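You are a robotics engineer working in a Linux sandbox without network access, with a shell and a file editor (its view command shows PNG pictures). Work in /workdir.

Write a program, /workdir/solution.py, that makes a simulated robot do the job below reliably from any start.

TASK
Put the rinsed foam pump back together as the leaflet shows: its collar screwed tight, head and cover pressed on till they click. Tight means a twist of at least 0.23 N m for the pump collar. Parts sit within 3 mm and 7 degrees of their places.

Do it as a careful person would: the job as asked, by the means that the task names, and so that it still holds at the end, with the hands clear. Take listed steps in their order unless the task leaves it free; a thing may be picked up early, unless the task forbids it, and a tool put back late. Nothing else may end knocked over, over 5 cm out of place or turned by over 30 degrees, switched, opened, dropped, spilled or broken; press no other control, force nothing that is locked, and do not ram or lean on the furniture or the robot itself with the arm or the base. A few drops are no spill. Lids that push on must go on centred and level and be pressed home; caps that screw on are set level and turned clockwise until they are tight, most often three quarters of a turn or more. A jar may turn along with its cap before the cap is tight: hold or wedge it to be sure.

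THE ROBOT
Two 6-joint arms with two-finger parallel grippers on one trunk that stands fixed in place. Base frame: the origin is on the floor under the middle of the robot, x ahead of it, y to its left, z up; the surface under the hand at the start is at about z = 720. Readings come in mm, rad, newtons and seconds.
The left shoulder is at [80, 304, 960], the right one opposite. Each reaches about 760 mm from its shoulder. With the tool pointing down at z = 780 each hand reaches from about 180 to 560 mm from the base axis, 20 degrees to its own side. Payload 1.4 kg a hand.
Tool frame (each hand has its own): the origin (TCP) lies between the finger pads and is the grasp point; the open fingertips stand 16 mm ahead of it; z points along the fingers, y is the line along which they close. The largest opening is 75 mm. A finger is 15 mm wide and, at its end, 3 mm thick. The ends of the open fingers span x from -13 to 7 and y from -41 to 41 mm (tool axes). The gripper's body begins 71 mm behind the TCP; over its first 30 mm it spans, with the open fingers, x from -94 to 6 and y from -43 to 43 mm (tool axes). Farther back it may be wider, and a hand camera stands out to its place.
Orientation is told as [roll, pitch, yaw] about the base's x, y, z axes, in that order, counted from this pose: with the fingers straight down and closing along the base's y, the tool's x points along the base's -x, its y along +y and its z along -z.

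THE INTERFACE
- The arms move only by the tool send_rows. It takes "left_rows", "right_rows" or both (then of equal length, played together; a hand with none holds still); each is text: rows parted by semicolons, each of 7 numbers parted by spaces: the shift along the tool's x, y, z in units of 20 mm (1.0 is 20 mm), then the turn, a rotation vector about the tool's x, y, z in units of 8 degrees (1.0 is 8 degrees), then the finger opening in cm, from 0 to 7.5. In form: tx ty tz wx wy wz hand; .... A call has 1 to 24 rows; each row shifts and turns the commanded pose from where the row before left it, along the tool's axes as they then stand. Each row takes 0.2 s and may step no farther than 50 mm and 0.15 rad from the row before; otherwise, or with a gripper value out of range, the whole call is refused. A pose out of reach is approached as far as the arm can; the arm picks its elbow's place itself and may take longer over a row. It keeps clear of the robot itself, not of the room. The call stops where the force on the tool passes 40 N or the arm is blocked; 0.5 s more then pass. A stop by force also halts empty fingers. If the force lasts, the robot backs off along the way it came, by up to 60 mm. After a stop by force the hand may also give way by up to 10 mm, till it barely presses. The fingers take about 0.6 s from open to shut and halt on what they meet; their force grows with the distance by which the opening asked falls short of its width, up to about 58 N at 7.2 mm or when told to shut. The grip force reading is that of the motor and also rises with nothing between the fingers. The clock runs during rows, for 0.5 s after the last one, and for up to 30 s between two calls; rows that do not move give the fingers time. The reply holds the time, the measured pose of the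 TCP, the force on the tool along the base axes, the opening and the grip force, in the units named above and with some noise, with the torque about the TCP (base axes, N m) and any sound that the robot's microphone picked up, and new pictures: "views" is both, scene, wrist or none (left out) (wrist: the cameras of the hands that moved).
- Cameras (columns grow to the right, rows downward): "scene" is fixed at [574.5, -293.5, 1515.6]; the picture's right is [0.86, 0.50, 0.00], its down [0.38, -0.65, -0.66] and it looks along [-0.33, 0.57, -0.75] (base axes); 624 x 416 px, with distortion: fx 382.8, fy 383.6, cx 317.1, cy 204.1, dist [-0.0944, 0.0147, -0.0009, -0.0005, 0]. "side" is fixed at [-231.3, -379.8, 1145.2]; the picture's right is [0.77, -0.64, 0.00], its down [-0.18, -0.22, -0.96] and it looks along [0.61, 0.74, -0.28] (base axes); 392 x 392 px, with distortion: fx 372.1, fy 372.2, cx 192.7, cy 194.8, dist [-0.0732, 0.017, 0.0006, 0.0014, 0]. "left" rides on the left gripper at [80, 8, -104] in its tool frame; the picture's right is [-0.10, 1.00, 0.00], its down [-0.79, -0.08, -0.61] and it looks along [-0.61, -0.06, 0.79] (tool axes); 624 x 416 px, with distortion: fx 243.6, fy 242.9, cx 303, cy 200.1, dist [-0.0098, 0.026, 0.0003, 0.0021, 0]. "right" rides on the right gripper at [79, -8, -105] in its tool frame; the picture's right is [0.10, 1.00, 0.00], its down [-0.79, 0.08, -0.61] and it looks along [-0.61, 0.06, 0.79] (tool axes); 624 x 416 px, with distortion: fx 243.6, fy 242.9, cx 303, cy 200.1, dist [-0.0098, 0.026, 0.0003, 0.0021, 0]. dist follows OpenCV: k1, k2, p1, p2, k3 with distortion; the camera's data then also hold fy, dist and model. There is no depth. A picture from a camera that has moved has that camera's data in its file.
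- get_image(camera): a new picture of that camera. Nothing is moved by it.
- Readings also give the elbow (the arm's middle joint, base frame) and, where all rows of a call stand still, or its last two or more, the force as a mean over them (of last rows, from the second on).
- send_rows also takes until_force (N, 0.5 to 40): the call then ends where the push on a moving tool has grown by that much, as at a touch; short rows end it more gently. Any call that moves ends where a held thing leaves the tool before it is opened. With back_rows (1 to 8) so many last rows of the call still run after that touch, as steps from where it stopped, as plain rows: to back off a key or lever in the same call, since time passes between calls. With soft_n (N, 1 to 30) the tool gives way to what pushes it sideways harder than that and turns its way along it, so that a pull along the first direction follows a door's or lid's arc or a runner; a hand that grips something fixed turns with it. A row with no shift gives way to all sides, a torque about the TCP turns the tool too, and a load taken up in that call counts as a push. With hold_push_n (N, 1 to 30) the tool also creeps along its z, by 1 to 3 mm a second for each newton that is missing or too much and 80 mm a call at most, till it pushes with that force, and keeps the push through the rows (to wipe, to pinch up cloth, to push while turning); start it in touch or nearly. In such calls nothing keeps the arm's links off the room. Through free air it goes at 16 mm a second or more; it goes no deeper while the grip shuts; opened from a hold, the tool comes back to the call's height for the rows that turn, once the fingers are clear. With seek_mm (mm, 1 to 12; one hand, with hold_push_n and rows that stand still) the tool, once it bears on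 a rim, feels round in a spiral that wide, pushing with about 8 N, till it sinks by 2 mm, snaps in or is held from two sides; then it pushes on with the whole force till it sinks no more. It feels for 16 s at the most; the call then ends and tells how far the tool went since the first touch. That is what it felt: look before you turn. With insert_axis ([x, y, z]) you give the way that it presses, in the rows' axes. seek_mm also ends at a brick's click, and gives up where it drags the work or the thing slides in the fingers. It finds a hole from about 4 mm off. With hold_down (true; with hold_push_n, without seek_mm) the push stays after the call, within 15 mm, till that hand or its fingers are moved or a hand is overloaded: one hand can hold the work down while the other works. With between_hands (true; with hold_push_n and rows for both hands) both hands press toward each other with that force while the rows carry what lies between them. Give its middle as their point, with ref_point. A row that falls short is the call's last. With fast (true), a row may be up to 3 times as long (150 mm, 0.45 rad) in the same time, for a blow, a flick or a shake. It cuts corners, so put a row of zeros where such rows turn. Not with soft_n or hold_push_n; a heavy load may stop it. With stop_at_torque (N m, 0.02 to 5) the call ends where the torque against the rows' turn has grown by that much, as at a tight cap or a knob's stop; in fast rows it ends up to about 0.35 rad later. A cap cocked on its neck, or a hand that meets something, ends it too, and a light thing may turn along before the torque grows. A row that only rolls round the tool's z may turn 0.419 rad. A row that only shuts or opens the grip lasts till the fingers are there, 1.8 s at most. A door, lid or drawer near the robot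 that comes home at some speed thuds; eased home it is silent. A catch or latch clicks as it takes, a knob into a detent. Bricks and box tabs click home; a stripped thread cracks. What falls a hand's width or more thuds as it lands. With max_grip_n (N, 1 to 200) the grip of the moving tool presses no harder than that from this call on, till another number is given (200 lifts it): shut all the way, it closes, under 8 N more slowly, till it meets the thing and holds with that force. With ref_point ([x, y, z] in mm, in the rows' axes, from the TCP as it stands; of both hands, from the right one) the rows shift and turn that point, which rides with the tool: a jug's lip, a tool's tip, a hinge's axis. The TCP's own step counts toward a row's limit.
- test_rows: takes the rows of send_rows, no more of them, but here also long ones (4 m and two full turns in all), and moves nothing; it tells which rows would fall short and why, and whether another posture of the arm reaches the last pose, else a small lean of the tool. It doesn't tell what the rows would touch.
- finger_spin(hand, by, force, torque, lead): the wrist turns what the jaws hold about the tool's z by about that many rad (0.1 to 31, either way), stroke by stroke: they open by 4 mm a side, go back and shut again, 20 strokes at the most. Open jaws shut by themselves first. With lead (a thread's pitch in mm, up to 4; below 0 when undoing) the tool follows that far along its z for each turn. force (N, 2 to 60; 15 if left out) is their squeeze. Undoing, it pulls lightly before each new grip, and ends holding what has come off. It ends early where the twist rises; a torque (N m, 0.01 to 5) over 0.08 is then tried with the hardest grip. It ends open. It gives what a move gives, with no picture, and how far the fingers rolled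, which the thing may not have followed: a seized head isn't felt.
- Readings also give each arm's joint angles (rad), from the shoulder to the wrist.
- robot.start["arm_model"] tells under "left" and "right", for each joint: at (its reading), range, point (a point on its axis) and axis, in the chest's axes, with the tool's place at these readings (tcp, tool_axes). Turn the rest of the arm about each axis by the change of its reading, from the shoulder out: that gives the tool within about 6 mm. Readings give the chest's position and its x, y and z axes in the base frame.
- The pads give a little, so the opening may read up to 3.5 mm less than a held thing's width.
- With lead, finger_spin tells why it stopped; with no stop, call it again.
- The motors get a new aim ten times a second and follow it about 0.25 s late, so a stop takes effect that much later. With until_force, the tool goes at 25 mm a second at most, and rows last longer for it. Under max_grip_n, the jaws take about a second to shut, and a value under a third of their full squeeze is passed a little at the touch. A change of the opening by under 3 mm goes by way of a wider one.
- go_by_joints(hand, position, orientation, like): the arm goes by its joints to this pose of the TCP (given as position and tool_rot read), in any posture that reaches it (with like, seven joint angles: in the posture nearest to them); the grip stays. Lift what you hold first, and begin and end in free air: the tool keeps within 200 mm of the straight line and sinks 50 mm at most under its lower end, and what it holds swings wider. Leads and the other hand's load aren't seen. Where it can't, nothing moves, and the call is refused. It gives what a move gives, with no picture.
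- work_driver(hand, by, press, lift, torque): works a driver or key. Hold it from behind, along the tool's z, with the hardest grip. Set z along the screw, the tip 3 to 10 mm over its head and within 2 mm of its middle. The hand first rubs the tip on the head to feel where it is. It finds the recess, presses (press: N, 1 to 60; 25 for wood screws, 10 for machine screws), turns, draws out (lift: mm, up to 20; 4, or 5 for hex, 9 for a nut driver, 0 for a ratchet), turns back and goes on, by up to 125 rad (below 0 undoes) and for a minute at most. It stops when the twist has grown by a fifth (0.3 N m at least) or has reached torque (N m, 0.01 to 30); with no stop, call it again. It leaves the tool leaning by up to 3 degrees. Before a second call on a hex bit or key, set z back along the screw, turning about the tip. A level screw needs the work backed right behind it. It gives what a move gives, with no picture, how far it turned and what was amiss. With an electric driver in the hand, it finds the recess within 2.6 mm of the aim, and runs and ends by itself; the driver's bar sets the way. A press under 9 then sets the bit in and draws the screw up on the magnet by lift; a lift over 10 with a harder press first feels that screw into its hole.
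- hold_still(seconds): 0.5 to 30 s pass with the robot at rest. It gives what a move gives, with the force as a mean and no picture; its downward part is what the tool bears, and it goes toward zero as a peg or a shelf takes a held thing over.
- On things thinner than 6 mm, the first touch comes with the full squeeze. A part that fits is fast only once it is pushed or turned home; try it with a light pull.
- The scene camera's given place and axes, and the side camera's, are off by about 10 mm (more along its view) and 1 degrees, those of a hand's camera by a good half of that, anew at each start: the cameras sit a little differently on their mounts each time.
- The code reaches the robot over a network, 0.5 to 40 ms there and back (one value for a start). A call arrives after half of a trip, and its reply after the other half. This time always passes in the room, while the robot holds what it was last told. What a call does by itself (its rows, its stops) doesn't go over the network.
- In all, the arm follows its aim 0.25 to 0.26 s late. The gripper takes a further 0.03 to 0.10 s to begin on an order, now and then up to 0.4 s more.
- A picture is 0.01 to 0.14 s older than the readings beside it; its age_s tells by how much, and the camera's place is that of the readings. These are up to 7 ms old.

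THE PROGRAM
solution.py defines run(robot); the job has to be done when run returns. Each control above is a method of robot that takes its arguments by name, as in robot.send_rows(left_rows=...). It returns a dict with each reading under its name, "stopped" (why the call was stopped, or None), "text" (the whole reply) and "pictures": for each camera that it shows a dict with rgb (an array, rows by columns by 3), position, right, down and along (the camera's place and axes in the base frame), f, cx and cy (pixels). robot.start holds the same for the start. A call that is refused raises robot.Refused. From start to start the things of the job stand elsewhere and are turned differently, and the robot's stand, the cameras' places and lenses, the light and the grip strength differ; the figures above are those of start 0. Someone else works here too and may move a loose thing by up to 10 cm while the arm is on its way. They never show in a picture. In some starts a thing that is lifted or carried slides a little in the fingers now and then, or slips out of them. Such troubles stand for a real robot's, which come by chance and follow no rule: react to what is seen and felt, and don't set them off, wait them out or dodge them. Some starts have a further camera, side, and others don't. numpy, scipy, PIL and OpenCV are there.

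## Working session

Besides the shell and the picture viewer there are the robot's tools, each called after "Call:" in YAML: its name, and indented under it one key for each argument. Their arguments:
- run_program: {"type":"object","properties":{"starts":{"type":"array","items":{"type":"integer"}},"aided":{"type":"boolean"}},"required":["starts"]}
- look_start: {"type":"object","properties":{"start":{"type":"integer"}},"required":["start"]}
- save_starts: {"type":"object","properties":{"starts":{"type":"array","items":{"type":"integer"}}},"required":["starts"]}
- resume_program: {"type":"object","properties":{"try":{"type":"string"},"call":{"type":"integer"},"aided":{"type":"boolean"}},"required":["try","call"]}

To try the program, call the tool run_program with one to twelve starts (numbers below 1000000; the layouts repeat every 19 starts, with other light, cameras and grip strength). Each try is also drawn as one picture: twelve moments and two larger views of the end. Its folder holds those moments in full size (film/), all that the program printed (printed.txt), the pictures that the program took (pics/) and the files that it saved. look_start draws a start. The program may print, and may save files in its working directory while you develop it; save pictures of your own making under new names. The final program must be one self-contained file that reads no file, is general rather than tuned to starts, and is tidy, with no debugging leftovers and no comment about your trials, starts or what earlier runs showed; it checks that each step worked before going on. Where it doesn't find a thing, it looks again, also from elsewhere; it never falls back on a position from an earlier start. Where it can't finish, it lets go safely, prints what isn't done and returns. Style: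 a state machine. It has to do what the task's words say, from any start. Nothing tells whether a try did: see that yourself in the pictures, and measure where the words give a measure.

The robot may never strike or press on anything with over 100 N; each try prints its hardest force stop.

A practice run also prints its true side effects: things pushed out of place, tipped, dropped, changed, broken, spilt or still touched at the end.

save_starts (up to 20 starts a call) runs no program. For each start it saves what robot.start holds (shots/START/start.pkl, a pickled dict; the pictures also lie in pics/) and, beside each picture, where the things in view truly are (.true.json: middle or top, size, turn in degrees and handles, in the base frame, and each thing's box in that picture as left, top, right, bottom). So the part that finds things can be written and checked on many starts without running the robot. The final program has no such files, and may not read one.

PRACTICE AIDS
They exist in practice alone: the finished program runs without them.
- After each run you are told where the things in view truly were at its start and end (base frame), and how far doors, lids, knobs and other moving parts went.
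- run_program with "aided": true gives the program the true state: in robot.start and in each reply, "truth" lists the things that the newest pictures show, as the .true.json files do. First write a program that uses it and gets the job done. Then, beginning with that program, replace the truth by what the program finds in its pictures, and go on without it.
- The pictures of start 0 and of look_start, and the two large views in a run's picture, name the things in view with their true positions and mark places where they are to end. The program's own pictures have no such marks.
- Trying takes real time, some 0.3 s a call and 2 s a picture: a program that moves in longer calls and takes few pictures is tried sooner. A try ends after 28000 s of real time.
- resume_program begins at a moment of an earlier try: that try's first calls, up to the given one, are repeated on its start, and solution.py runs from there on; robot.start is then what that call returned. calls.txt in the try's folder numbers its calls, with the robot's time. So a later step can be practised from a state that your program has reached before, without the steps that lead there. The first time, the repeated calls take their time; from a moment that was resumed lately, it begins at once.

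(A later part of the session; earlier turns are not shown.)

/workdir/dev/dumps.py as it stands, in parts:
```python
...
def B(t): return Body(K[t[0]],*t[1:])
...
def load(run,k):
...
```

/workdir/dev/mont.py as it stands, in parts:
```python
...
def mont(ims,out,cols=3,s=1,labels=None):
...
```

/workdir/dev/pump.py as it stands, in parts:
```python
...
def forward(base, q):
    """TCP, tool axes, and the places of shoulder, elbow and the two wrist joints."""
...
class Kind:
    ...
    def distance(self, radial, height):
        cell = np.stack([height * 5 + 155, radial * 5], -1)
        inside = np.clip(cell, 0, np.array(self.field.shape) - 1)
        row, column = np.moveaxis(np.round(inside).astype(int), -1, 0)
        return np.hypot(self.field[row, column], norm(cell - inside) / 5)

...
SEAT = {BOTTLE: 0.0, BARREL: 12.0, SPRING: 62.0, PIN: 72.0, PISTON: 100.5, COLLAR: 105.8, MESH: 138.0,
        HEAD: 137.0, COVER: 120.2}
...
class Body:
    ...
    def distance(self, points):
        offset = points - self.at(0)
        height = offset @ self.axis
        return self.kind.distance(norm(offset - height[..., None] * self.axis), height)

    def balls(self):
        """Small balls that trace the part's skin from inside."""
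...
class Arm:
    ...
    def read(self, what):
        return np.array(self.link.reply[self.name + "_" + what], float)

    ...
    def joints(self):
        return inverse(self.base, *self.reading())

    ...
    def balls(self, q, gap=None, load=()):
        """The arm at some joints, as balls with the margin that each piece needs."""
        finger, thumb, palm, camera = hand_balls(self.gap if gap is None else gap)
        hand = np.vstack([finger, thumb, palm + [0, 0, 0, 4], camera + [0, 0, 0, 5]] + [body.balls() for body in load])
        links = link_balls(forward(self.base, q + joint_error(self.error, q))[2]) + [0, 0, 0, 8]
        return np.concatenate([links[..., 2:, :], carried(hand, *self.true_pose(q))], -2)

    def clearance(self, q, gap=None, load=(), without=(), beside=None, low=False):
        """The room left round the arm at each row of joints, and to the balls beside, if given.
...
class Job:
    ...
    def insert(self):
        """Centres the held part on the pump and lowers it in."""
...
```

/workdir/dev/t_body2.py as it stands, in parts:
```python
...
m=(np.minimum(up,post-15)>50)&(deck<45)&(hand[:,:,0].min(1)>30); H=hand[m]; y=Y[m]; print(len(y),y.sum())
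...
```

```bash
cd /workdir; cat runs/034_start2/log.txt | cut -c1-330
```

```text
SURVEY bottle call0 real1 sim0
  002 study(2) [267.9 156.6 737.3] s0.78 tilt81 T[-2.1 -4.4  5.3] 80
FETCH barrel call43 real240 sim106
  grip l pinch110 play22 aside0 lean1.05 m1.9 
  003_pick_barrel l d[ 1.1  3.4 -0.7] s0.69 tilt80 T[-1.  -1.   4.7] 80
  004_pick_barrel l d[ 0.6 -0.4 -0.7] s0.66 tilt81 T[-0.4 -1.4  4. ] 80
  gap 37.0 38.0
INSERT barrel call55 real263 sim126
  005_cmp_barrel m0.8/0.6/0.6/0.6 foot129.7 d[0.7 7.8] tilt0.5 lift-0.5 bot0.68 bar0.67 T foot127 d[4. 8.] tilt1
  006_cmp_barrel m0.8/0.7/0.6/0.7 foot132.0 d[1.  0.5] tilt0.4 lift-1.4 bot0.66 bar0.66 T foot130 d[5. 1.] tilt1
  007_cmp_barrel m0.8/0.7/0.5/0.6 foot39.1 d[ 2.7 -2.1] tilt1.0 lift-2.1 bot0.69 bar0.75 T foot40 d[ 3. -1.] tilt1
    steer 3.1/3.1/2 1.1/1.7/0 0.7/1.7/1 1.3/-0.5/2 0.3/-1.4/0 0.0/11.3/-1 0.0/6.8/0 0.2/4.3/0 0.3/1.7/-1 0.5/-0.8/2 1.1/-1.0/2 1.8/-1.1/2 2.4/-1.1/1 2.7/-1.4/2
CHECK barrel call86 real347 sim174
  008_cmp_barrel m1.0/0.8/0.6/0.8 CHECK -1.0 tilt0.4 bot0.85 bar0.90 T 0.0 tilt0
FETCH spring call87 real351 sim174
  grip l pinch32 play22 aside0 lean0.00 m1.9 
  009_pick_spring l d[1.8 1.4 0.1] s0.72 tilt0 T[-1.8 -4.9 -0.1] 0
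  010_pick_spring l d[1.2 0.7 0.2] s0.71 tilt0 T[-0.5 -4.2  0. ] 0
  gap 8.7 10.0
INSERT spring call106 real388 sim211
  011_cmp_spring m1.7/0.7/1.3/0.6 foot143.5 d[-4.  -1.8] tilt0.5 lift-3.2 bot0.73 bar0.85 spr0.58 T foot144 d[-3. -4.] tilt1
  012_cmp_spring m1.7/0.7/1.2/0.7 foot129.0 d[ 0.3 -1.1] tilt1.7 lift-3.2 bot0.81 bar0.85 spr0.51 T foot132 d[ 2. -2.] tilt1
    steer 1.5/3.0/-0 0.5/2.4/-0 2.3/2.0/1 1.7/-0.5/-1 0.8/-1.0/1 0.4/2.6/-1 0.3/0.7/-1
CHECK spring call127 real443 sim244
  013_cmp_spring m1.8/0.5/1.2/0.1 CHECK 1.0 tilt0.1 bot0.76 bar0.85 spr0.62 T 0.0 tilt0
  014_seen_spring l d[0. 0. 0.] s0.00 tilt0 T[-0.2 -3.1  0. ] 0
FETCH pin call135 real463 sim264
  grip l pinch42 play22 aside0 lean0.00 m2.0 
  015_pick_pin l d[ 1.6  1.1 -0. ] s0.73 tilt0 T[ 0.7 -0.6 -0. ] 0
  016_pick_pin l d[ 0.2 -0.9 -0.1] s0.73 tilt0 T[ 0.9 -1.5 -0.1] 0
  gap 5.0 5.2
INSERT pin call149 real485 sim283
  017_cmp_pin m1.8/0.5/1.5/0.7 foot148.7 d[-1.8 -1.3] tilt0.1 lift-2.1 bot0.81 bar0.89 pin0.83 T foot149 d[-1. -1.] tilt1
  018_cmp_pin m1.8/0.7/1.5/0.8 foot131.1 d[-0.5  0.2] tilt0.3 lift-1.9 bot0.83 bar0.89 pin0.94 T foot131 d[0. 0.] tilt1
    steer 0.5/5.1/1 0.4/2.9/1 1.2/1.6/-0 0.7/-0.5/-0 0.3/-1.7/0 0.4/4.5/-0 0.6/4.2/0 0.5/2.5/0 0.4/1.7/1 0.9/0.6/-0 0.7/0.8/1 1.5/-1.6/0 0.4/2.9/0 1.0/2.3/1 1.0/1.4/0 0.8/1.4/0 0.4/0.1/0
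CHECK pin call183 real544 sim325
  019_cmp_pin m1.9/0.7/1.5/0.1 CHECK -1.0 tilt0.2 bot0.82 bar0.89 pin0.87 T 0.0 tilt0
  020_seen_pin l d[0. 0. 0.] s0.00 tilt0 T[-1.  -3.8  0. ] 0
FETCH piston call189 real557 sim338
  grip l pinch38 play22 aside0 lean0.00 m2.0 
  021_pick_piston l d[-0.3 -0.8 -0.2] s0.73 tilt0 T[-4.4 -6.9  0.4] 0
  022_pick_piston l d[ 0.7 -0.  -0.5] s0.72 tilt0 T[-3.7 -6.9 -0.1] 0
  gap 11.6 12.4
INSERT piston call204 real576 sim356
  023_cmp_piston m1.7/0.8/1.2/0.7 foot148.7 d[0.6 2.6] tilt2.5 lift1.0 bot0.70 bar0.83 pis0.87 T foot148 d[3. 3.] tilt2
  024_cmp_piston m1.6/0.7/1.2/0.7 foot130.4 d[0.1 0.6] tilt1.3 lift0.7 bot0.78 bar0.83 pis0.80 T foot130 d[2. 1.] tilt3
    steer 1.1/4.4/0 0.8/2.5/-0 0.5/2.2/0 0.5/0.3/1 0.5/0.5/-1 0.6/0.5/-1 0.5/0.8/-0 0.4/0.8/0 0.3/1.0/0 0.9/0.8/0 1.0/0.4/-0 0.2/-0.1/0 0.7/-1.9/-1 0.8/-2.3/-0 0.2/12.6/0 0.9/8.0/1 0.0/2.7/1 2.2/2.2/1 2.8/0.1/2 4.6/0.1/3 6.2/-0.0/4
CHECK piston call237 real653 sim397
  025_cmp_piston m1.7/0.6/1.3/0.7 CHECK -1.1 tilt0.4 bot0.78 bar0.90 pis0.84 T -0.1 tilt0
FETCH collar call238 real657 sim398
  grip l pinch9 play22 aside0 lean0.00 m2.0 
  026_pick_collar l d[ 0.5 -0.1 -0.5] s0.71 tilt0 T[-4.4 -5.5 -0.3] 0
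  027_pick_collar l d[ 1.2  0.5 -0.7] s0.65 tilt0 T[-3.2 -5.1 -1. ] 0
  gap 49.9 50.8
INSERT collar call256 real688 sim428
  028_cmp_collar m1.6/0.7/1.7/0.7 foot175.7 d[1.7 0.2] tilt1.3 lift4.3 bot0.68 bar0.80 pis0.64 col0.90 T foot175 d[4. 1.] tilt1
  029_cmp_collar m1.3/0.7/1.4/0.6 foot151.7 d[ 0.4 -1.6] tilt0.7 lift2.8 bot0.70 bar0.77 pis0.87 col0.96 T foot153 d[ 2. -1.] tilt2
    steer 1.6/4.0/-0 0.7/3.7/-1 1.2/3.7/0 2.1/2.1/0 0.7/-0.3/-0 0.5/-0.8/-1 0.1/-2.1/-0
  030_cmp_collar m1.2/0.7/1.1/0.7 foot132.4 d[-0.7 -0.6] tilt0.5 lift3.7 bot0.52 bar0.47 pis0.00 col0.92 T foot134 d[1. 0.] tilt2
    steer 1.0/5.2/1 0.6/3.4/2 0.7/1.4/1 0.3/1.4/1 0.1/-0.1/4 0.8/-1.3/3 1.3/-1.8/2 1.3/-2.1/5 2.2/-2.1/5
  caught
  031_cmp_collar m1.0/0.7/1.0/0.7 foot133.3 d[-1.   1.9] tilt0.4 lift3.5 bot0.48 bar0.40 pis0.00 col0.92 T foot135 d[0. 3.] tilt2
    steer 2.0/6.1/-0 0.8/4.4/0 0.4/3.2/-1 0.4/1.9/0 0.0/0.8/0 0.2/-0.4/-1 0.7/-1.3/1 1.1/-2.2/1 3.4/10.7/1 6.6/10.5/4
CHECK collar call304 real778 sim486
  032_cmp_collar m1.1/0.8/0.5/0.7 CHECK 16.3 tilt3.9 bot0.63 bar0.00 pis0.25 col0.85 T 18.0 tilt6
setback: the collar is not seated
RECOVER collar call305 real782 sim486
FETCH collar call305 real782 sim486
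  grip l pinch9 play22 aside0 lean0.00 m1.6 
  033_pick_collar l d[0.3 0.8 0.4] s0.66 tilt4 T[ 0.7 -2.6 -1.4] 6
  034_pick_collar l d[ 0.8 -0.1 -0.5] s0.63 tilt4 T[ 1.5 -2.7 -1.9] 6
  gap 49.9 50.8
INSERT collar call320 real806 sim510
  035_cmp_collar m1.7/0.7/1.8/0.6 foot177.9 d[-0.7  0.1] tilt1.4 lift2.2 bot0.68 bar0.83 pis0.69 col0.91 T foot177 d[1. 1.] tilt3
  036_cmp_collar m1.3/0.7/1.4/0.7 foot151.0 d[ 0.5 -0.8] tilt0.7 lift0.8 bot0.57 bar0.67 pis0.87 col0.93 T foot152 d[1. 0.] tilt1
    steer 0.9/3.3/-0 0.6/1.3/-0 0.7/1.2/1 0.4/-1.1/0
  037_cmp_collar m0.9/0.7/1.0/0.7 foot133.4 d[-0.1 -0.7] tilt0.1 lift1.2 bot0.54 bar0.45 pis0.00 col0.93 T foot134 d[1. 1.] tilt2
    steer 0.7/6.2/0 0.5/4.0/-0 0.4/1.9/0 0.6/-0.4/1 0.2/-0.8/0 0.9/-1.1/4 1.6/-1.2/4
  caught
  038_cmp_collar m1.3/0.7/1.0/0.7 foot131.8 d[0.4 1.4] tilt0.2 lift1.3 bot0.53 bar0.59 pis0.00 col0.89 T foot133 d[2. 2.] tilt2
    steer 1.5/4.6/-0 1.0/3.3/-1 0.7/2.7/-0 0.9/1.4/1 0.5/0.6/0 1.0/0.7/-0 0.3/1.1/-0 0.3/0.8/1 1.0/0.5/0 0.1/0.1/-0 0.2/-1.3/1 0.0/6.6/-1 0.5/4.4/-0 0.4/1.6/-1 0.7/-0.8/2 1.6/-0.8/1 2.3/-1.0/1 2.9/-1.1/2 3.4/-1.2/4 3.9/-1.2/3 4.4/-1.2/3 4.8/-1.2/4
CHECK collar call371 real906 sim565
  039_cmp_collar m1.4/0.8/0.8/0.7 CHECK 4.1 tilt1.7 bot0.73 bar0.00 pis0.69 col0.88 T 6.0 tilt0
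SCREW mesh call372 real912 sim566
  040_seen_collar l d[0.8 1.2 0.1] s2.36 tilt0 T[-0.2 -2.7  0.2] 0
  gap 50.1 50.8
  spun [  2.3  -4.  128.5] [-1.4  0.8  7.6] 0.04
  spun [  2.   -6.1 128.1] [ 0.9 -1.5 10.3] 0.06
  spun [ -1.3  -2.8 128.1] [ 1.  -3.4 10.8] 0.07
  spun [  3.6   1.8 126.8] [-0.6 -2.6  9. ] 0.04
  041_seen_collar l d[ 0.7 -4.3 -0.3] s2.14 tilt0 T[ 0.2 -3.2  2.9] 0
  gap 50.1 50.8
  spun [ -1.   -2.9 127.5] [-3.3  0.7  7.8] 0.07
  spun [  0.7  -5.2 127. ] [ 0.1 -0.7 10. ] 0.05
  spun [ -0.9  -4.3 126.2] [ 1.9 -3.3 11.2] 0.04
  spun [  3.9   3.5 124.3] [-4.  -1.9  9.4] 0.05
  042_seen_collar l d[ 0.5 -3.  -0.5] s1.99 tilt0 T[ 0.7 -6.7  4.7] 0
  gap 49.3 50.8
  spun [ -1.7  -4.4 127.5] [-2.7 -0.8  7. ] 0.02
  spun [ -5.2  -2.5 127. ] [-2.9 -0.1  8.4] 0.01
  spun [  3.   -8.4 127. ] [ 1.  -3.3 11.4] 0.08
  043_cmp_collar m1.3/0.7/0.5/0.7 CHECK -1.4 tilt1.4 bot0.62 pis0.87 col0.92 T 0.0 tilt0
LIFT_PUMP mesh call425 real1088 sim671
  044_seen_collar l d[ 0.2 -1.4  0.1] s2.30 tilt0 T[-0.6 -6.3  0. ] 0
  gap 49.9 50.8
HOLD_BOTTLE mesh call437 real1142 sim702
  045_hold_bottle r d[ 9.7  8.9 -5.4] s0.54 tilt0 T[ 9.   5.3 -4.1] 3
  gap 57.6 58.0
TIGHTEN mesh call445 real1198 sim718
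    steer 0.17(0.16,-0.11,84)
    steer 0.24(0.24,-0.19,83)
    steer 0.35(0.34,-0.30,81)
    steer 0.36(0.38,-0.29,80)
    steer 0.36(0.36,-0.31,79)
    steer 0.50(0.49,-0.45,78)
LOWER_PUMP mesh call452 real1223 sim724
    steer 0.0/7.6/1 0.0/3.1/-0 1.2/1.6/2 3.8/1.5/4
  046_cmp_collar m1.5/0.8/1.2/0.7 CHECK -0.8 tilt1.3 bot0.89 pis0.76 col0.88 T 0.0 tilt0
FETCH mesh call473 real1341 sim762
  grip l pinch18 play22 aside0 lean0.00 m1.8 
  047_pick_mesh l d[ 2.   0.2 -0.1] s0.75 tilt0 T[-0.3 -5.6 -0.1] 0
  048_pick_mesh l d[ 0.7  2.  -0.1] s0.73 tilt0 T[ 0.4 -3.6 -0.2] 0
  gap 11.2 12.0
INSERT mesh call489 real1373 sim789
  049_cmp_mesh m2.4/0.4/1.5/0.5 foot169.4 d[3.5 0.8] tilt1.0 lift-0.8 bot0.79 pis0.71 col0.87 mes0.76 T foot168 d[4. 1.] tilt1
  050_cmp_mesh m2.3/0.6/1.4/0.5 foot152.7 d[0.3 0.5] tilt1.3 lift-2.0 bot0.82 pis0.80 col0.81 mes0.74 T foot151 d[0. 0.] tilt1
    steer 0.4/5.0/1 1.3/4.1/0 0.2/2.2/1 0.7/0.6/1 0.7/0.6/0 0.7/-0.5/0 0.4/-1.2/1 0.3/4.3/-1 2.9/4.2/0 5.5/4.1/2 8.0/3.9/3
CHECK mesh call513 real1443 sim822
  051_cmp_mesh m2.1/0.6/1.4/0.7 CHECK 1.0 tilt0.2 bot0.90 pis0.66 col0.85 mes0.60 T 0.0 tilt0
FETCH head call514 real1447 sim823
  grip l pinch23 play22 aside0 lean0.15 m1.8 
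  052_pick_head l d[ 0.6 -1.1 -0.2] s0.50 tilt0 T[-4.3 -3.8  0.9] 0
  nozzle [-0.9  0.3  0. ]
  053_pick_head l d[ 1.9  0.6 -0.1] s0.51 tilt0 T[-2.4 -3.2  0.8] 0
  gap 35.6 31.2
INSERT head call532 real1481 sim850
  054_cmp_head m2.4/0.7/1.7/0.7 foot180.1 d[ 3.6 -1.2] tilt2.0 lift1.1 bot0.83 pis0.64 col0.81 mes0.69 hea0.79 T foot179 d[6. 1.] tilt1
  055_cmp_head m2.2/0.7/1.7/0.8 foot164.0 d[ 0.9 -1.1] tilt0.6 lift1.3 bot0.84 pis0.80 col0.84 mes0.49 hea0.79 T foot163 d[3. 1.] tilt2
   [553] heard: snap
    steer 1.4/6.0/0 1.0/4.1/0 0.2/3.1/0 0.7/1.1/1 0.3/0.9/-0 0.8/-1.1/0 1.6/10.4/1 3.4/9.1/3 4.2/7.2/2 6.5/6.8/3 8.2/5.8/5 10.2/5.1/6 12.4/4.6/7 11.7/1.3/6 13.4/0.2/8 16.0/0.2/11
CHECK head call559 real1604 sim887
  056_cmp_head m1.9/0.7/0.7/0.8 CHECK 1.0 tilt0.6 bot0.84 pis0.00 col0.81 mes0.00 hea0.78 T 0.3 tilt1
FETCH cover call560 real1610 sim888
  grip l pinch33 play22 aside0 lean0.15 m1.8 
  057_pick_cover l d[ 1.6 -3.5  0.3] s0.77 tilt0 T[-4.1 -7.2  0.4] 0
  058_pick_cover l d[1.1 0.3 0.5] s0.77 tilt0 T[-3.  -6.9  0.9] 0
  gap 51.1 52.0
INSERT cover call576 real1644 sim914
  059_cmp_cover m2.1/0.6/1.8/0.5 foot188.1 d[0.4 2.4] tilt1.0 lift0.1 bot0.84 col0.81 hea0.63 cov0.78 T foot187 d[3. 2.] tilt1
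  060_cmp_cover m1.9/0.6/1.8/0.4 foot171.6 d[ 0.9 -1.6] tilt1.0 lift-0.4 bot0.81 col0.77 hea0.62 cov0.70 T foot171 d[ 4. -2.] tilt1
    steer 1.9/5.2/-0 0.7/4.1/1 0.8/2.1/-2 0.5/0.2/1 0.6/-1.2/0
  061_cmp_cover m1.8/0.7/1.3/0.5 foot134.0 d[0.1 0.1] tilt0.6 lift-0.9 bot0.82 col0.60 hea0.48 cov0.75 T foot134 d[2. 0.] tilt2
   [607] heard: snap
    steer 0.2/4.0/1 0.6/2.9/1 1.0/0.5/-0 0.6/0.7/-0 0.6/0.7/-0 0.8/1.0/-0 0.5/1.1/0 0.4/1.1/-0 0.4/0.8/0 0.6/-0.9/1 0.8/-1.7/0 1.3/-2.3/1 0.0/1.9/0 1.4/0.6/0 3.3/-0.2/2 5.9/-0.3/5 8.4/-0.5/6 11.1/-0.5/7 13.7/-0.6/8 16.2/-0.8/11
CHECK cover call616 real1757 sim965
  062_cmp_cover m1.8/0.7/1.2/0.5 CHECK -0.2 tilt0.1 bot0.82 col0.41 hea0.59 cov0.79 T -0.2 tilt0
FINISH None call617 real1764 sim966
The pump is assembled.
END calls 621 pics 113 real 1777 cpu 142 setbacks 1 MB 331
```

```bash
cd /workdir; for s in 0 1 3 5 7; do echo "== $s"; grep -E "CHECK [-0-9]|setback|caught|heard|^TIGHTEN|steer -?[0-9.]+\(|hold_bottle|END|hunt|out of reach|stopped" runs/034_start$s/log.txt | cut -c1-150; done
```

```text
== 0
  011_cmp_barrel m0.7/0.8/0.7/0.8 CHECK -1.0 tilt1.1 bot0.60 bar0.90 T 0.0 tilt0
  016_cmp_spring m1.6/0.6/1.3/0.1 CHECK 1.2 tilt0.3 bot0.62 bar0.89 spr0.52 T 0.0 tilt0
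  022_cmp_pin m1.5/0.6/1.3/0.1 CHECK 0.2 tilt0.3 bot0.58 bar0.82 pin0.69 T 0.0 tilt0
  028_cmp_piston m1.5/0.4/1.2/0.6 CHECK -0.5 tilt0.5 bot0.57 bar0.86 pis0.76 T -0.1 tilt0
  caught
  caught
  caught
  037_cmp_collar m1.2/0.8/0.5/0.7 CHECK 4.6 tilt1.7 bot0.41 bar0.00 pis0.84 col0.88 T 6.0 tilt0
setback: the right arm has no clear way
  042_hold_bottle r d[ 3.  -0.3  6.8] s0.50 tilt0 T[ 9.9 -8.2  3.9] 2
TIGHTEN mesh call413 real1129 sim667
    steer 0.03(0.06,-0.03,88)
    steer 0.20(0.23,-0.19,87)
    steer 0.28(0.32,-0.26,86)
    steer 0.26(0.27,-0.27,85)
    steer 0.33(0.32,-0.37,83)
    steer 0.34(0.39,-0.33,82)
    steer 0.43(0.46,-0.44,81)
    steer 0.48(0.49,-0.51,79)
  043_cmp_collar m1.3/0.8/1.3/0.8 CHECK -0.4 tilt0.4 bot0.80 pis0.79 col0.94 T 0.0 tilt0
  048_cmp_mesh m1.6/0.5/1.8/0.7 CHECK 0.2 tilt0.4 bot0.59 pis0.63 col0.95 mes0.72 T 0.0 tilt1
   [513] heard: snap
  053_cmp_head m1.5/0.6/0.9/0.8 CHECK 0.6 tilt1.4 bot0.43 pis0.00 col0.92 mes0.00 hea0.69 T 0.3 tilt1
setback: the cover is not where it was
  056 hunt cover at [470. -80.] [470.  -76.2 747.5] s0.60 tilt0 T[  2.  -24.2   0.5] 0 T [468. -52. 747.]
   [581] heard: snap
  066_cmp_cover m1.0/0.6/1.6/0.4 CHECK -0.2 tilt1.6 bot0.58 col0.51 hea0.67 cov0.77 T -0.2 tilt0
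END calls 594 pics 113 real 1720 cpu 144 setbacks 2 MB 330
== 1
  008_cmp_barrel m0.9/0.8/0.7/0.8 CHECK -0.7 tilt0.5 bot0.86 bar0.85 T 0.0 tilt0
  013_cmp_spring m1.9/0.5/1.5/0.1 CHECK 0.7 tilt0.2 bot0.82 bar0.89 spr0.38 T 0.0 tilt0
  019_cmp_pin m1.8/0.7/1.5/0.1 CHECK -0.9 tilt0.4 bot0.82 bar0.87 pin0.82 T 0.0 tilt0
  025_cmp_piston m1.8/0.7/1.5/0.7 CHECK -0.4 tilt0.3 bot0.87 bar0.93 pis0.87 T -0.1 tilt0
  031_cmp_collar m1.7/0.8/0.9/0.7 CHECK 4.7 tilt0.8 bot0.79 bar0.00 pis0.90 col0.84 T 6.0 tilt0
  035_cmp_collar m1.6/0.7/1.2/0.7 CHECK -2.2 tilt0.7 bot0.83 pis0.85 col0.95 T 0.0 tilt0
  037_hold_bottle r d[-1.9 -0.5  3.4] s0.56 tilt1 T[-7.8  4.4  2.2] 1
TIGHTEN mesh call326 real951 sim589
    steer 0.01(0.09,-0.05,93)
    steer 0.15(0.22,-0.19,92)
    steer 0.20(0.31,-0.21,90)
    steer 0.29(0.38,-0.33,89)
    steer 0.27(0.37,-0.30,88)
    steer 0.38(0.48,-0.40,86)
    steer 0.43(0.53,-0.45,85)
    steer 0.46(0.57,-0.47,83)
  038_cmp_collar m1.7/0.8/1.3/0.8 CHECK -2.2 tilt0.7 bot0.84 pis0.78 col0.95 T 0.0 tilt0
  043_cmp_mesh m1.8/0.5/1.8/0.7 CHECK 1.0 tilt0.1 bot0.79 pis0.54 col0.93 mes0.63 T 0.0 tilt0
   [440] heard: snap
  048_cmp_head m1.9/0.6/1.1/0.8 CHECK -0.0 tilt1.2 bot0.79 pis0.00 col0.89 mes0.00 hea0.72 T 0.3 tilt0
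   [488] heard: snap
  054_cmp_cover m1.7/0.8/1.3/0.5 CHECK -0.5 tilt0.7 bot0.84 col0.46 hea0.56 cov0.88 T -0.2 tilt0
END calls 501 pics 99 real 1457 cpu 126 setbacks 0 MB 327
== 3
  011_cmp_barrel m0.7/0.8/0.7/0.8 CHECK -1.0 tilt0.5 bot0.69 bar0.92 T 0.0 tilt0
  016_cmp_spring m1.8/0.6/1.3/0.1 CHECK -0.1 tilt0.2 bot0.73 bar0.89 spr0.50 T 0.0 tilt0
  022_cmp_pin m1.8/0.7/1.3/0.1 CHECK -1.4 tilt0.3 bot0.76 bar0.91 pin0.85 T 0.0 tilt0
  028_cmp_piston m1.7/0.6/1.1/0.7 CHECK 0.0 tilt0.5 bot0.76 bar0.77 pis0.81 T -0.1 tilt0
  034_cmp_collar m1.2/0.8/0.4/0.7 CHECK 15.8 tilt4.2 bot0.77 bar0.00 pis0.29 col0.62 T 21.0 tilt12
setback: the collar is not seated
  041_cmp_collar m1.7/0.8/0.8/0.8 CHECK 4.7 tilt0.5 bot0.84 bar0.00 pis0.83 col0.93 T 6.0 tilt0
  045_cmp_collar m1.3/0.7/0.5/0.8 CHECK -0.3 tilt0.6 bot0.64 pis0.83 col0.89 T 0.0 tilt0
  047_hold_bottle r d[-0.1  1.8 -0.5] s0.77 tilt1 T[-1.1 -3.7 -0.5] 1
TIGHTEN mesh call394 real1124 sim686
    steer 0.07(0.14,-0.09,69)
    steer 0.12(0.18,-0.16,68)
    steer 0.19(0.27,-0.21,67)
    steer 0.27(0.36,-0.27,65)
    steer 0.34(0.39,-0.39,64)
    steer 0.36(0.43,-0.39,63)
    steer 0.48(0.57,-0.49,62)
  048_cmp_collar m1.4/0.8/1.2/0.8 CHECK -1.2 tilt0.2 bot0.86 pis0.87 col0.93 T 0.0 tilt0
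  053_cmp_mesh m1.9/0.7/1.6/0.7 CHECK 0.8 tilt0.1 bot0.88 pis0.64 col0.92 mes0.74 T 0.0 tilt0
   [500] heard: snap
  058_cmp_head m2.0/0.7/0.8/0.9 CHECK 1.2 tilt1.6 bot0.92 pis0.00 col0.86 mes0.00 hea0.65 T 0.3 tilt1
   [549] heard: snap
  064_cmp_cover m1.7/0.8/1.5/0.6 CHECK 0.1 tilt1.0 bot0.70 col0.50 hea0.62 cov0.82 T -0.2 tilt0
END calls 560 pics 114 real 1690 cpu 146 setbacks 1 MB 323
== 5
  008_cmp_barrel m0.7/0.6/0.5/0.7 CHECK -0.9 tilt0.7 bot0.68 bar0.88 T 0.0 tilt0
  013_cmp_spring m1.8/0.5/1.3/0.1 CHECK -1.4 tilt0.4 bot0.73 bar0.90 spr0.57 T 0.0 tilt0
  019_cmp_pin m1.8/0.7/1.6/0.1 CHECK -2.2 tilt0.3 bot0.85 bar0.91 pin0.80 T 0.0 tilt0
  025_cmp_piston m1.8/0.7/1.5/0.8 CHECK -0.9 tilt0.8 bot0.87 bar0.84 pis0.89 T -0.1 tilt0
setback: the collar is not where it was
  027 hunt collar at [370. -60.] [331.4 -26.  734.4] s0.55 tilt0 T[-14.6  -2.   -0.6] 0 T [346. -24. 735.]
  035_cmp_collar m1.7/0.8/0.8/0.8 CHECK 4.8 tilt1.6 bot0.81 bar0.00 pis0.88 col0.88 T 6.0 tilt0
  039_cmp_collar m1.2/0.7/0.4/0.8 CHECK -4.1 tilt0.9 bot0.66 pis0.76 col0.88 T 0.0 tilt0
  041_hold_bottle r d[-6.7 -0.9  1.8] s0.64 tilt1 T[-17.5  -3.5   1.7] 1
TIGHTEN mesh call349 real1035 sim628
    steer 0.14(0.15,-0.04,74)
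    steer 0.19(0.21,-0.08,73)
    steer 0.29(0.28,-0.22,71)
    steer 0.36(0.34,-0.30,70)
    steer 0.40(0.38,-0.34,69)
    steer 0.54(0.49,-0.50,68)
  042_cmp_collar m1.7/0.8/1.2/0.8 CHECK -1.7 tilt1.3 bot0.94 pis0.94 col0.94 T 0.0 tilt0
  047_cmp_mesh m1.8/0.4/1.7/0.7 CHECK 1.5 tilt0.4 bot0.80 pis0.50 col0.98 mes0.70 T 0.0 tilt0
   [449] heard: snap
  052_cmp_head m1.9/0.7/1.1/0.8 CHECK 0.4 tilt0.5 bot0.81 pis0.00 col0.87 mes0.00 hea0.71 T 0.3 tilt1
   [494] heard: snap
  058_cmp_cover m1.6/0.8/1.3/0.6 CHECK -0.1 tilt0.6 bot0.73 col0.45 hea0.58 cov0.87 T -0.2 tilt0
END calls 506 pics 103 real 1540 cpu 149 setbacks 1 MB 334
== 7
  008_cmp_barrel m0.6/0.8/0.6/0.8 CHECK -0.5 tilt1.2 bot0.63 bar0.91 T 0.0 tilt0
  013_cmp_spring m1.8/0.6/1.4/0.1 CHECK -0.1 tilt0.3 bot0.78 bar0.89 spr0.53 T 0.0 tilt0
  019_cmp_pin m1.6/0.6/1.3/0.1 CHECK 0.1 tilt0.4 bot0.68 bar0.91 pin0.73 T 0.0 tilt0
  025_cmp_piston m1.6/0.5/1.2/0.7 CHECK -1.4 tilt0.4 bot0.69 bar0.85 pis0.80 T -0.1 tilt0
  caught
  032_cmp_collar m1.6/0.8/0.7/0.8 CHECK 4.0 tilt1.4 bot0.81 bar0.00 pis0.86 col0.89 T 6.0 tilt0
  036_cmp_collar m1.3/0.7/0.4/0.8 CHECK 0.4 tilt1.0 bot0.56 pis0.82 col0.88 T 0.0 tilt0
  038_hold_bottle r d[ 6.7  5.  -3.9] s0.50 tilt0 T[ 5.9 -2.8 -4.5] 1
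TIGHTEN mesh call351 real991 sim600
    steer 0.12(0.16,-0.10,83)
    steer 0.20(0.24,-0.19,82)
    steer 0.26(0.30,-0.23,80)
    steer 0.32(0.37,-0.29,79)
    steer 0.40(0.45,-0.37,78)
    steer 0.45(0.45,-0.46,76)
    steer 0.49(0.53,-0.48,75)
  039_cmp_collar m1.7/0.8/1.2/0.7 CHECK -1.5 tilt1.4 bot0.87 pis0.83 col0.91 T 0.0 tilt0
  044_cmp_mesh m1.9/0.7/1.7/0.7 CHECK 0.2 tilt0.5 bot0.85 pis0.60 col0.88 mes0.85 T 0.0 tilt0
   [462] heard: snap
  049_cmp_head m2.0/0.7/0.8/0.9 CHECK 0.3 tilt2.3 bot0.86 pis0.00 col0.82 mes0.00 hea0.77 T 0.3 tilt1
  caught
   [532] heard: snap
  056_cmp_cover m1.7/0.7/1.6/0.7 CHECK -0.2 tilt1.0 bot0.78 col0.48 hea0.82 cov0.78 T -0.2 tilt0
END calls 546 pics 103 real 1606 cpu 136 setbacks 0 MB 327
```

```bash
cd /workdir; ls runs/034_start2; cat runs/034_start2/printed.txt | tail -40 | cut -c1-300
```

```text
calls.txt
film
film.png
log.txt
ov
pics
printed.txt
solution.py
setback: the collar is not seated
The pump is assembled.
END calls 621 pics 113 real 1777 cpu 142 setbacks 1 MB 331
```

```bash
cd /workdir; cat dev/mont.py; cat > /tmp/a.py <<'E'
import sys,glob,cv2; sys.path.insert(0,'/workdir/dev'); from mont import mont
ims=[];L=[]
for s in (0,1,2,3,5,7):
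    for f in sorted(glob.glob('/workdir/runs/034_start%d/ov/*seen_spring.jpg'%s)+glob.glob('/workdir/runs/034_start%d/ov/*seen_pin.jpg'%s)):
        ims.append(cv2.imread(f)); L.append('%d %s'%(s,f.split('/')[-1]))
mont(ims,'/tmp/m.png',4,1,L)
E
python3 /tmp/a.py; cat dev/dumps.py; cat dev/t_body2.py | head -60
```

```text
import pickle,cv2,numpy as np,sys
def mont(ims,out,cols=3,s=1,labels=None):
    ims=[np.ascontiguousarray(i) for i in ims]
    ims=[cv2.resize(i,None,fx=s,fy=s,interpolation=cv2.INTER_CUBIC) for i in ims]
    H=max(i.shape[0] for i in ims);W=max(i.shape[1] for i in ims)
    ims=[cv2.copyMakeBorder(i,0,H-i.shape[0],0,W-i.shape[1],cv2.BORDER_CONSTANT) for i in ims]
    if labels:
        for i,l in zip(ims,labels): cv2.putText(i,str(l),(4,16),0,0.5,(0,255,255),1)
    while len(ims)%cols: ims.append(np.zeros_like(ims[0]))
    cv2.imwrite(out,np.vstack([np.hstack(ims[j:j+cols]) for j in range(0,len(ims),cols)]))
def load(f): return pickle.load(open(f,'rb'))
import sys,glob,pickle; sys.path.insert(0,'/workdir/dev')
import pump; from pump import *; from mont import mont
np.set_printoptions(suppress=True,linewidth=200,precision=1)
K={k.name:k for k in SEAT}
def B(t): return Body(K[t[0]],*t[1:])
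class Still:
    class Refused(Exception): pass
    def __init__(s,r): s.start=r
    def send_rows(s,**kw): return s.start
def load(run,k):
    f=glob.glob('/workdir/runs/%s/ov/%03d_*.pkl'%(run,k))[0] if isinstance(k,int) else k
    d=pickle.load(open(f,'rb')); r=d['reply']
    for p in r['pictures'].values(): p['rgb']=cv2.imdecode(p['rgb'],1)
    job=Job.__new__(Job); job.link=Link(Still(r)); job.room=room=Room(np.array(r['chest position'],float)); room.blocks=d['blocks']; room.parts={K[t[0]]:B(t) for t in d['parts']}
    job.arms=[]
    for name,(e,eye,ax,ld) in zip(('left','right'),d['arms']):
        a=Arm.__new__(Arm); a.link,a.room,a.name=job.link,room,name; a.side=1 if name=='left' else -1; a.base=np.array(r['chest position'])+[60,300*a.side,0]
        a.offset=d.get("offsets",np.zeros((2,3)))[int(name=="right")]; a.error,a.eye,a.eye_axes,a.load,a.barred,a.opening,a.held_gap=e,eye,ax,[B(t) for t in ld],[],0,0; job.arms.append(a)
    job.arms[0].other,job.arms[1].other=job.arms[::-1]; job.pump=[K[n] for n in d['pump']]; job.run_down=d.get('run_down',False); job.hand=job.arms[d['hand']=='right']
    d['seen']=[B(t) for t in d['seen']]; d['was']=[B(t) for t in d.get('was',[])]; d['name']=f.split('/')[-1][:-4]
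    return job,d
def views(job,d):
    vs=[View(job.link.reply['pictures'][a.name],a) for a in (job.hand,job.hand.other) if a.name in job.link.reply['pictures']]
    for v,s in zip(vs,d.get('shifts',())): v.place(s); v.mask()
    return vs
def upright_crop(v,body,lo,hi,half=36,sc=7):
    ex=unit(np.cross(body.axis,v.eye-body.middle)); xs=np.arange(-half,half,1/sc); hs=np.arange(hi,lo,-1/sc)
    u=v.project(body.at(0)+hs[:,None,None]*body.axis+xs[None,:,None]*ex).astype(np.float32)
    im=cv2.remap(v.rgb,u,None,cv2.INTER_CUBIC); im=(255*np.clip(im*0.6,0,1)**0.8).astype(np.uint8)[:,:,::-1].copy()
    for h in range(int(lo),int(hi)):
        if h%5==0: r=int((hi-h)*sc); cv2.line(im,(0,r),(10,r),(0,0,255)); h%10 or cv2.putText(im,str(h),(12,r+4),0,0.4,(0,0,255))
    for x in range(-half+half%5,half,5): c=int((x+half)*sc); cv2.line(im,(c,0),(c,12 if x%10==0 else 6),(0,0,255))
    return im
exec(open('t_body.py').read().split("names=list(F)")[0])
hand=np.concatenate([groups[n] for n in('f1','f2','palm','cam','wrist')],1); gid=np.concatenate([[i]*groups[n].shape[1] for i,n in zip((0,0,1,2,3),('f1','f2','palm','cam','wrist'))])
up=seg(hand,chain[:,0],chain[:,1]); post=seg(hand,chain[:,0]*0+base,chain[:,0]*0+base-[0,0,80]); deck=box(hand,np.array([-300,-430,560]),np.array([150,430,885]))
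m=(np.minimum(up,post-15)>50)&(deck<45)&(hand[:,:,0].min(1)>30); H=hand[m]; y=Y[m]; print(len(y),y.sum())
def d(p):
    B=H.copy(); B[...,3]+=np.array([0,p[4],p[5],p[6]])[gid]; return box(B,np.array([-300,-p[3],p[1]]),np.array([p[0],p[3],p[2]]))-p[7]
from scipy.optimize import minimize
f=lambda p:(np.logaddexp(0,np.where(y,1,-1)*d(p)/2)*np.where(y,4,1)).sum()
for z0 in (560,830):
    r=minimize(f,[150,z0,885,430,0,0,0,10],method='Powell'); D=d(r.x); print(r.x,r.fun,'bad',np.sort(D[y==1])[-8:],'ok',np.sort(D[y==0])[[0,2,5,10,20,40]])
```

View /tmp/m.png

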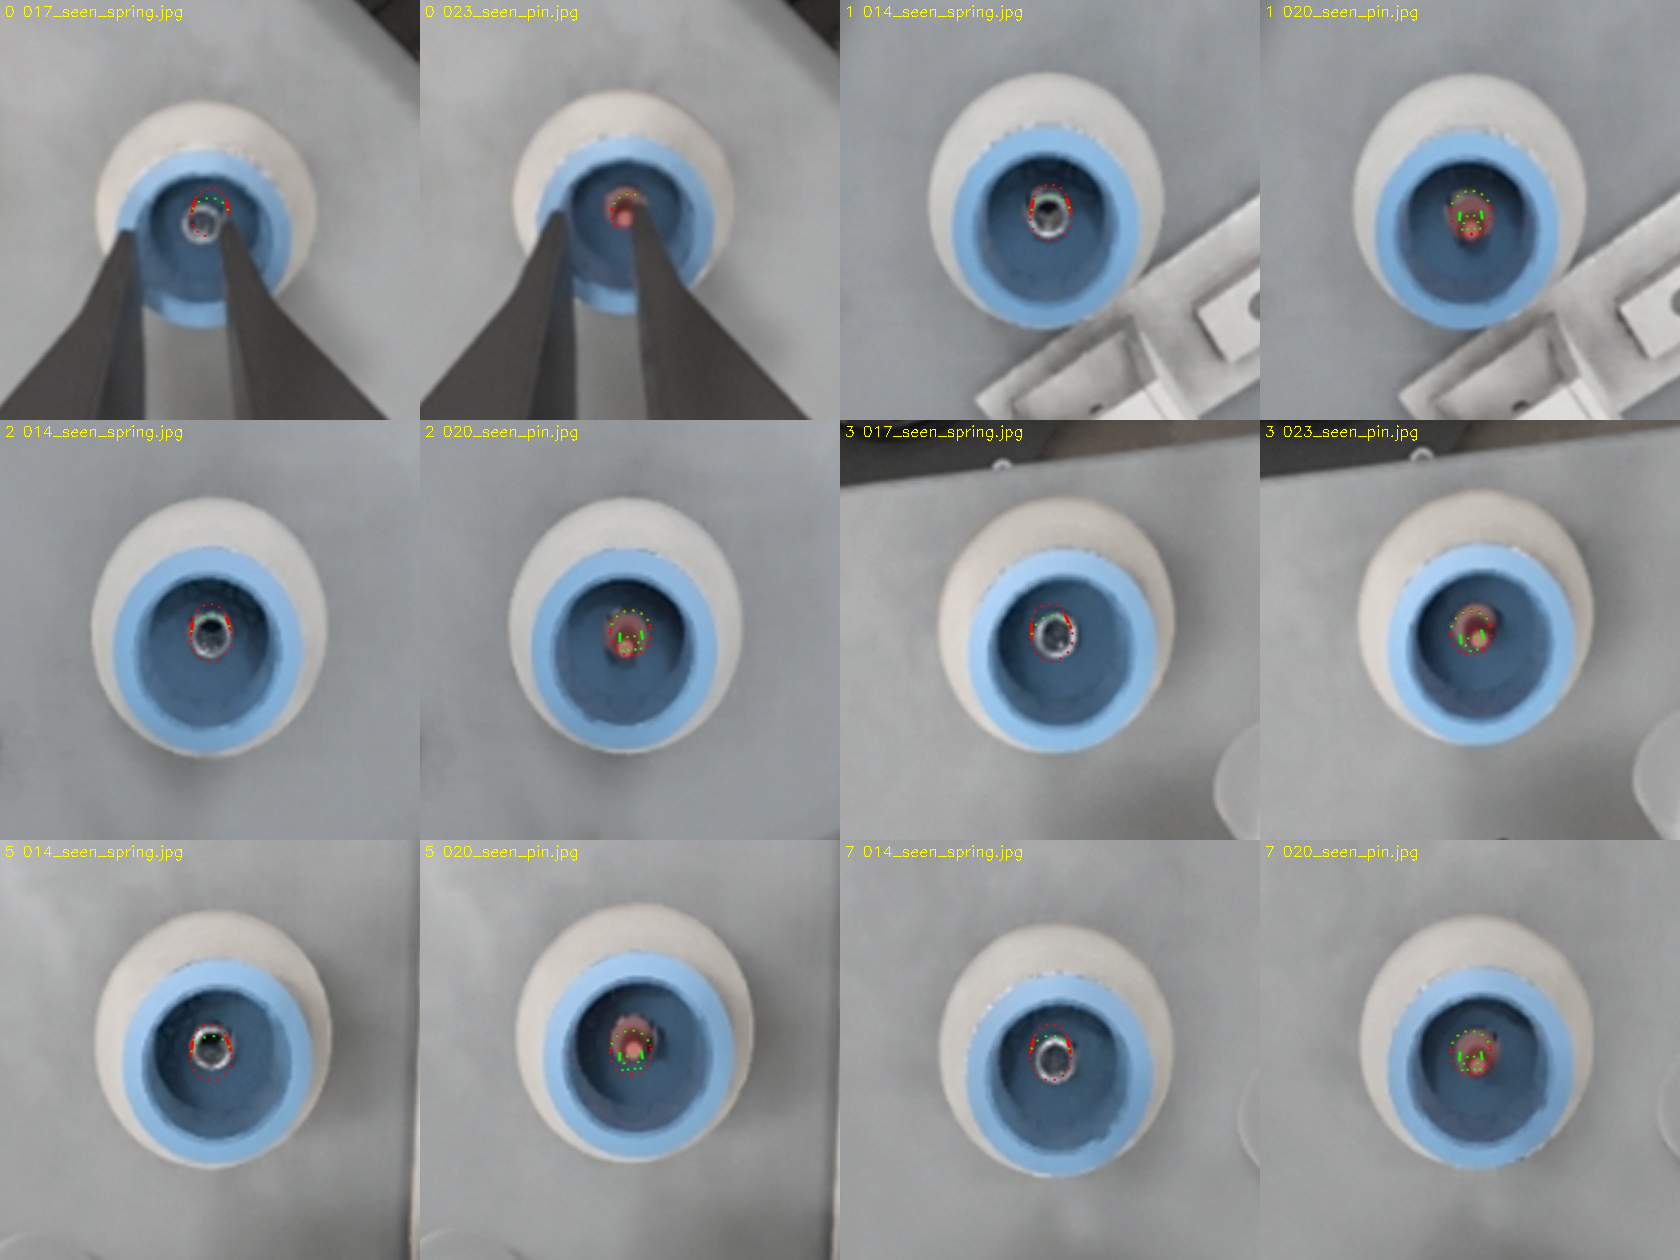

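```bash
cd /workdir/dev; python3 - <<'E'
import re
s=open('dumps.py').read()
s=s.replace("""    d['seen']=[B(t) for t in d['seen']]; d['was']=[B(t) for t in d.get('was',[])]; d['name']=f.split('/')[-1][:-4]""","""    d['name']=f.split('/')[-1][:-5]; job.height_error=0; job.last_seen={}; job.setbacks=0; job.nozzle=None; job.views=[]
    w=f[:-5]+'.was'
    if os.path.exists(w): d['seen'],d['was']=[B(t) for t in pickle.load(open(w,'rb'))]""").replace("import sys,glob,pickle;","import os,sys,glob,pickle;")
open('dumps.py','w').write(s)
E
cat t_body.py | head -40; cat > /tmp/a.py <<'E'
exec(open('/workdir/dev/dumps.py').read())
job,d=load('034_start15',20); a=job.arms[0]
for q in (a.joints(),np.array([-0.79, 0.01, 1.14, -1.56, 1.12, 0.99])):
    b=a.balls(q[None],45)[0]; room=job.room
    dist=room.distance(b[:,:3],tuple(SEAT)+('table','holder','leaflet','wall','housings'))-b[:,3]
    for k in np.argsort(dist)[:4]: print(k,len(b),b[k],dist[k])
    print(q,a.clearance(q[None],45,without=SEAT),forward(a.base,q))
E
python3 /tmp/a.py; sed -n 128,145p ../runs/034_start15/calls.txt | cut -c1-200
```

```text
import pickle,glob,re,collections; from pump import *
np.set_printoptions(suppress=True,linewidth=200,precision=2)
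Q=[];Y=[];why=collections.Counter()
for f in glob.glob('/workdir/runs/033_*/res.pkl'):
    base,res=pickle.load(open(f,'rb'))
    for qs,t in res:
        m=re.search(r'short: row ([\d, ]+) \(row (\d+): ([^;]+);',t)
        if not m: Q+=list(qs); Y+=[0]*12; continue
        why[m[3]]+=1; k=int(m[2])-1
        Q+=list(qs[:k]); Y+=[0]*k
        if 'body' in m[3]: Q.append(qs[k]); Y.append(1)
Q=np.array(Q);Y=np.array(Y); print(why,len(Q),Y.sum(),base)
tcp,rot,chain=forward(base,Q); groups=dict(zip(('f1','f2','palm','cam'),[carried(b,tcp,rot) for b in hand_balls(75.)])); L=link_balls(chain); groups['wrist']=L[:,-3:]; groups['fore']=L[:,3:-3]; groups['up']=L[:,:3]
def box(B,lo,hi):
    o=np.maximum(lo-B[...,:3],B[...,:3]-hi); return (norm(np.maximum(o,0))+np.minimum(o.max(-1),0)-B[...,3]).min(1)
def seg(B,a,b):
    d=(b-a)[:,None]; t=np.clip(((B[...,:3]-a[:,None])*d).sum(-1)/(d*d).sum(-1),0,1); return (norm(B[...,:3]-a[:,None]-t[...,None]*d)-B[...,3]).min(1)
F={}
for n,B in groups.items():
    F[n+'_deck']=box(B,np.array([-300,-430,560]),np.array([150,430,885]))
    if n not in('up','fore'):
        F[n+'_up']=seg(B,chain[:,0],chain[:,1]); F[n+'_post']=seg(B,chain[:,0]*0+base,chain[:,0]*0+base-[0,0,80])
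        if n!='wrist': F[n+'_fore']=seg(B,L[:,3,:3],chain[:,2])
names=list(F); X=np.array([F[n] for n in names]).T
for i,n in enumerate(names):
    ok=np.sort(X[Y==0,i]); print('%-11s ok min %s  bad below ok[2]: %d'%(n,ok[[0,2,10,50]].round(0),(X[Y==1,i]<ok[2]).sum()))
lim=np.sort(X[Y==0],0)[3]; un=(Y==1)&(X>=lim).all(1); print('unexplained',un.sum())
for k in np.nonzero(un)[0][:25]: j=np.argsort(X[k]-lim)[:3]; print(Q[k],tcp[k].round(0),[(names[i],round(X[k,i])) for i in j])
print('=====')
hand=np.concatenate([groups[n] for n in('f1','f2','palm','cam','wrist')],1)
deck=box(hand,np.array([-300,-430,560]),np.array([150,430,885])); up=seg(hand,chain[:,0],chain[:,1]); post=seg(hand,chain[:,0]*0+base,chain[:,0]*0+base-[0,0,80])
for lo,hi in zip([-30,-10,0,5,10,15,20,25,30,40],[-10,0,5,10,15,20,25,30,40,60]):
    m=(deck>=lo)&(deck<hi)&(up>70)&(post>80); print('deck',lo,hi,m.sum(),Y[m].sum())
for lo in range(0,100,10):
    m=(np.minimum(up,post-15)>=lo)&(np.minimum(up,post-15)<lo+10)&(deck>22); print('own',lo,m.sum(),Y[m].sum())
un=(Y==1)&(deck>20)&(np.minimum(up,post-15)>60); print(un.sum())
for k in np.nonzero(un)[0][:25]: j=hand[k,:,0].argmin(); print(Q[k],tcp[k].round(0),hand[k,j].round(0),deck[k].round(),up[k].round(),post[k].round())
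84 87 [207.3 147.9 833.9  29. ] 18.347845428826588
85 87 [209.3 149.  871.8  15. ] 34.25661286453982
0 87 [  66.6  293.4 1223.9   52. ] 38.0
1 87 [ 106.9  253.2 1224.2   52. ] 38.0
[-0.8 -0.   1.1 -1.6  1.1  0.9] [18.3] (array([326.7, 234.7, 865.6]), array([[-0.4, -0.5,  0.8],
       [-0.1,  0.8,  0.5],
       [-0.9,  0.1, -0.4]]), array([[  74.5,  286.3,  960.1],
       [  69.9,  290.6, 1224. ],
       [ 190.3,  177. , 1033.7],
       [ 215.5,  153.2,  968.3]]))
84 87 [193.2 147.3 822.7  29. ] 4.201856462948456
85 87 [196.4 148.3 860.5  15. ] 21.426069972084804
86 87 [203.1 151.4 890.   15. ] 31.651048486133035
0 87 [  72.6  286.5 1224.1   52. ] 38.0
[-0.8  0.   1.1 -1.6  1.1  1. ] [4.2] (array([314.6, 232.8, 850.7]), array([[-0.4, -0.5,  0.8],
       [-0.1,  0.9,  0.5],
       [-0.9,  0.1, -0.4]]), array([[  74.1,  285.8,  960.1],
       [  75.9,  283.9, 1224.1],
       [ 184.9,  173.9, 1025. ],
       [ 205.7,  153. ,  957.1]]))
128 282.5 s send_rows
129 283.2 s send_rows
130 283.9 s send_rows
131 284.7 s send_rows
132 285.8 s send_rows
133 286.8 s send_rows
134 287.5 s send_rows
135 288.2 s send_rows
136 289.2 s send_rows
137 290.1 s send_rows
138 290.9 s send_rows
139 291.6 s send_rows
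140 293.2 s send_rows
141 294.2 s send_rows
142 302.4 s send_rows
143 307.8 s send_rows
144 308.9 s send_rows
145 310.1 s send_rows
```

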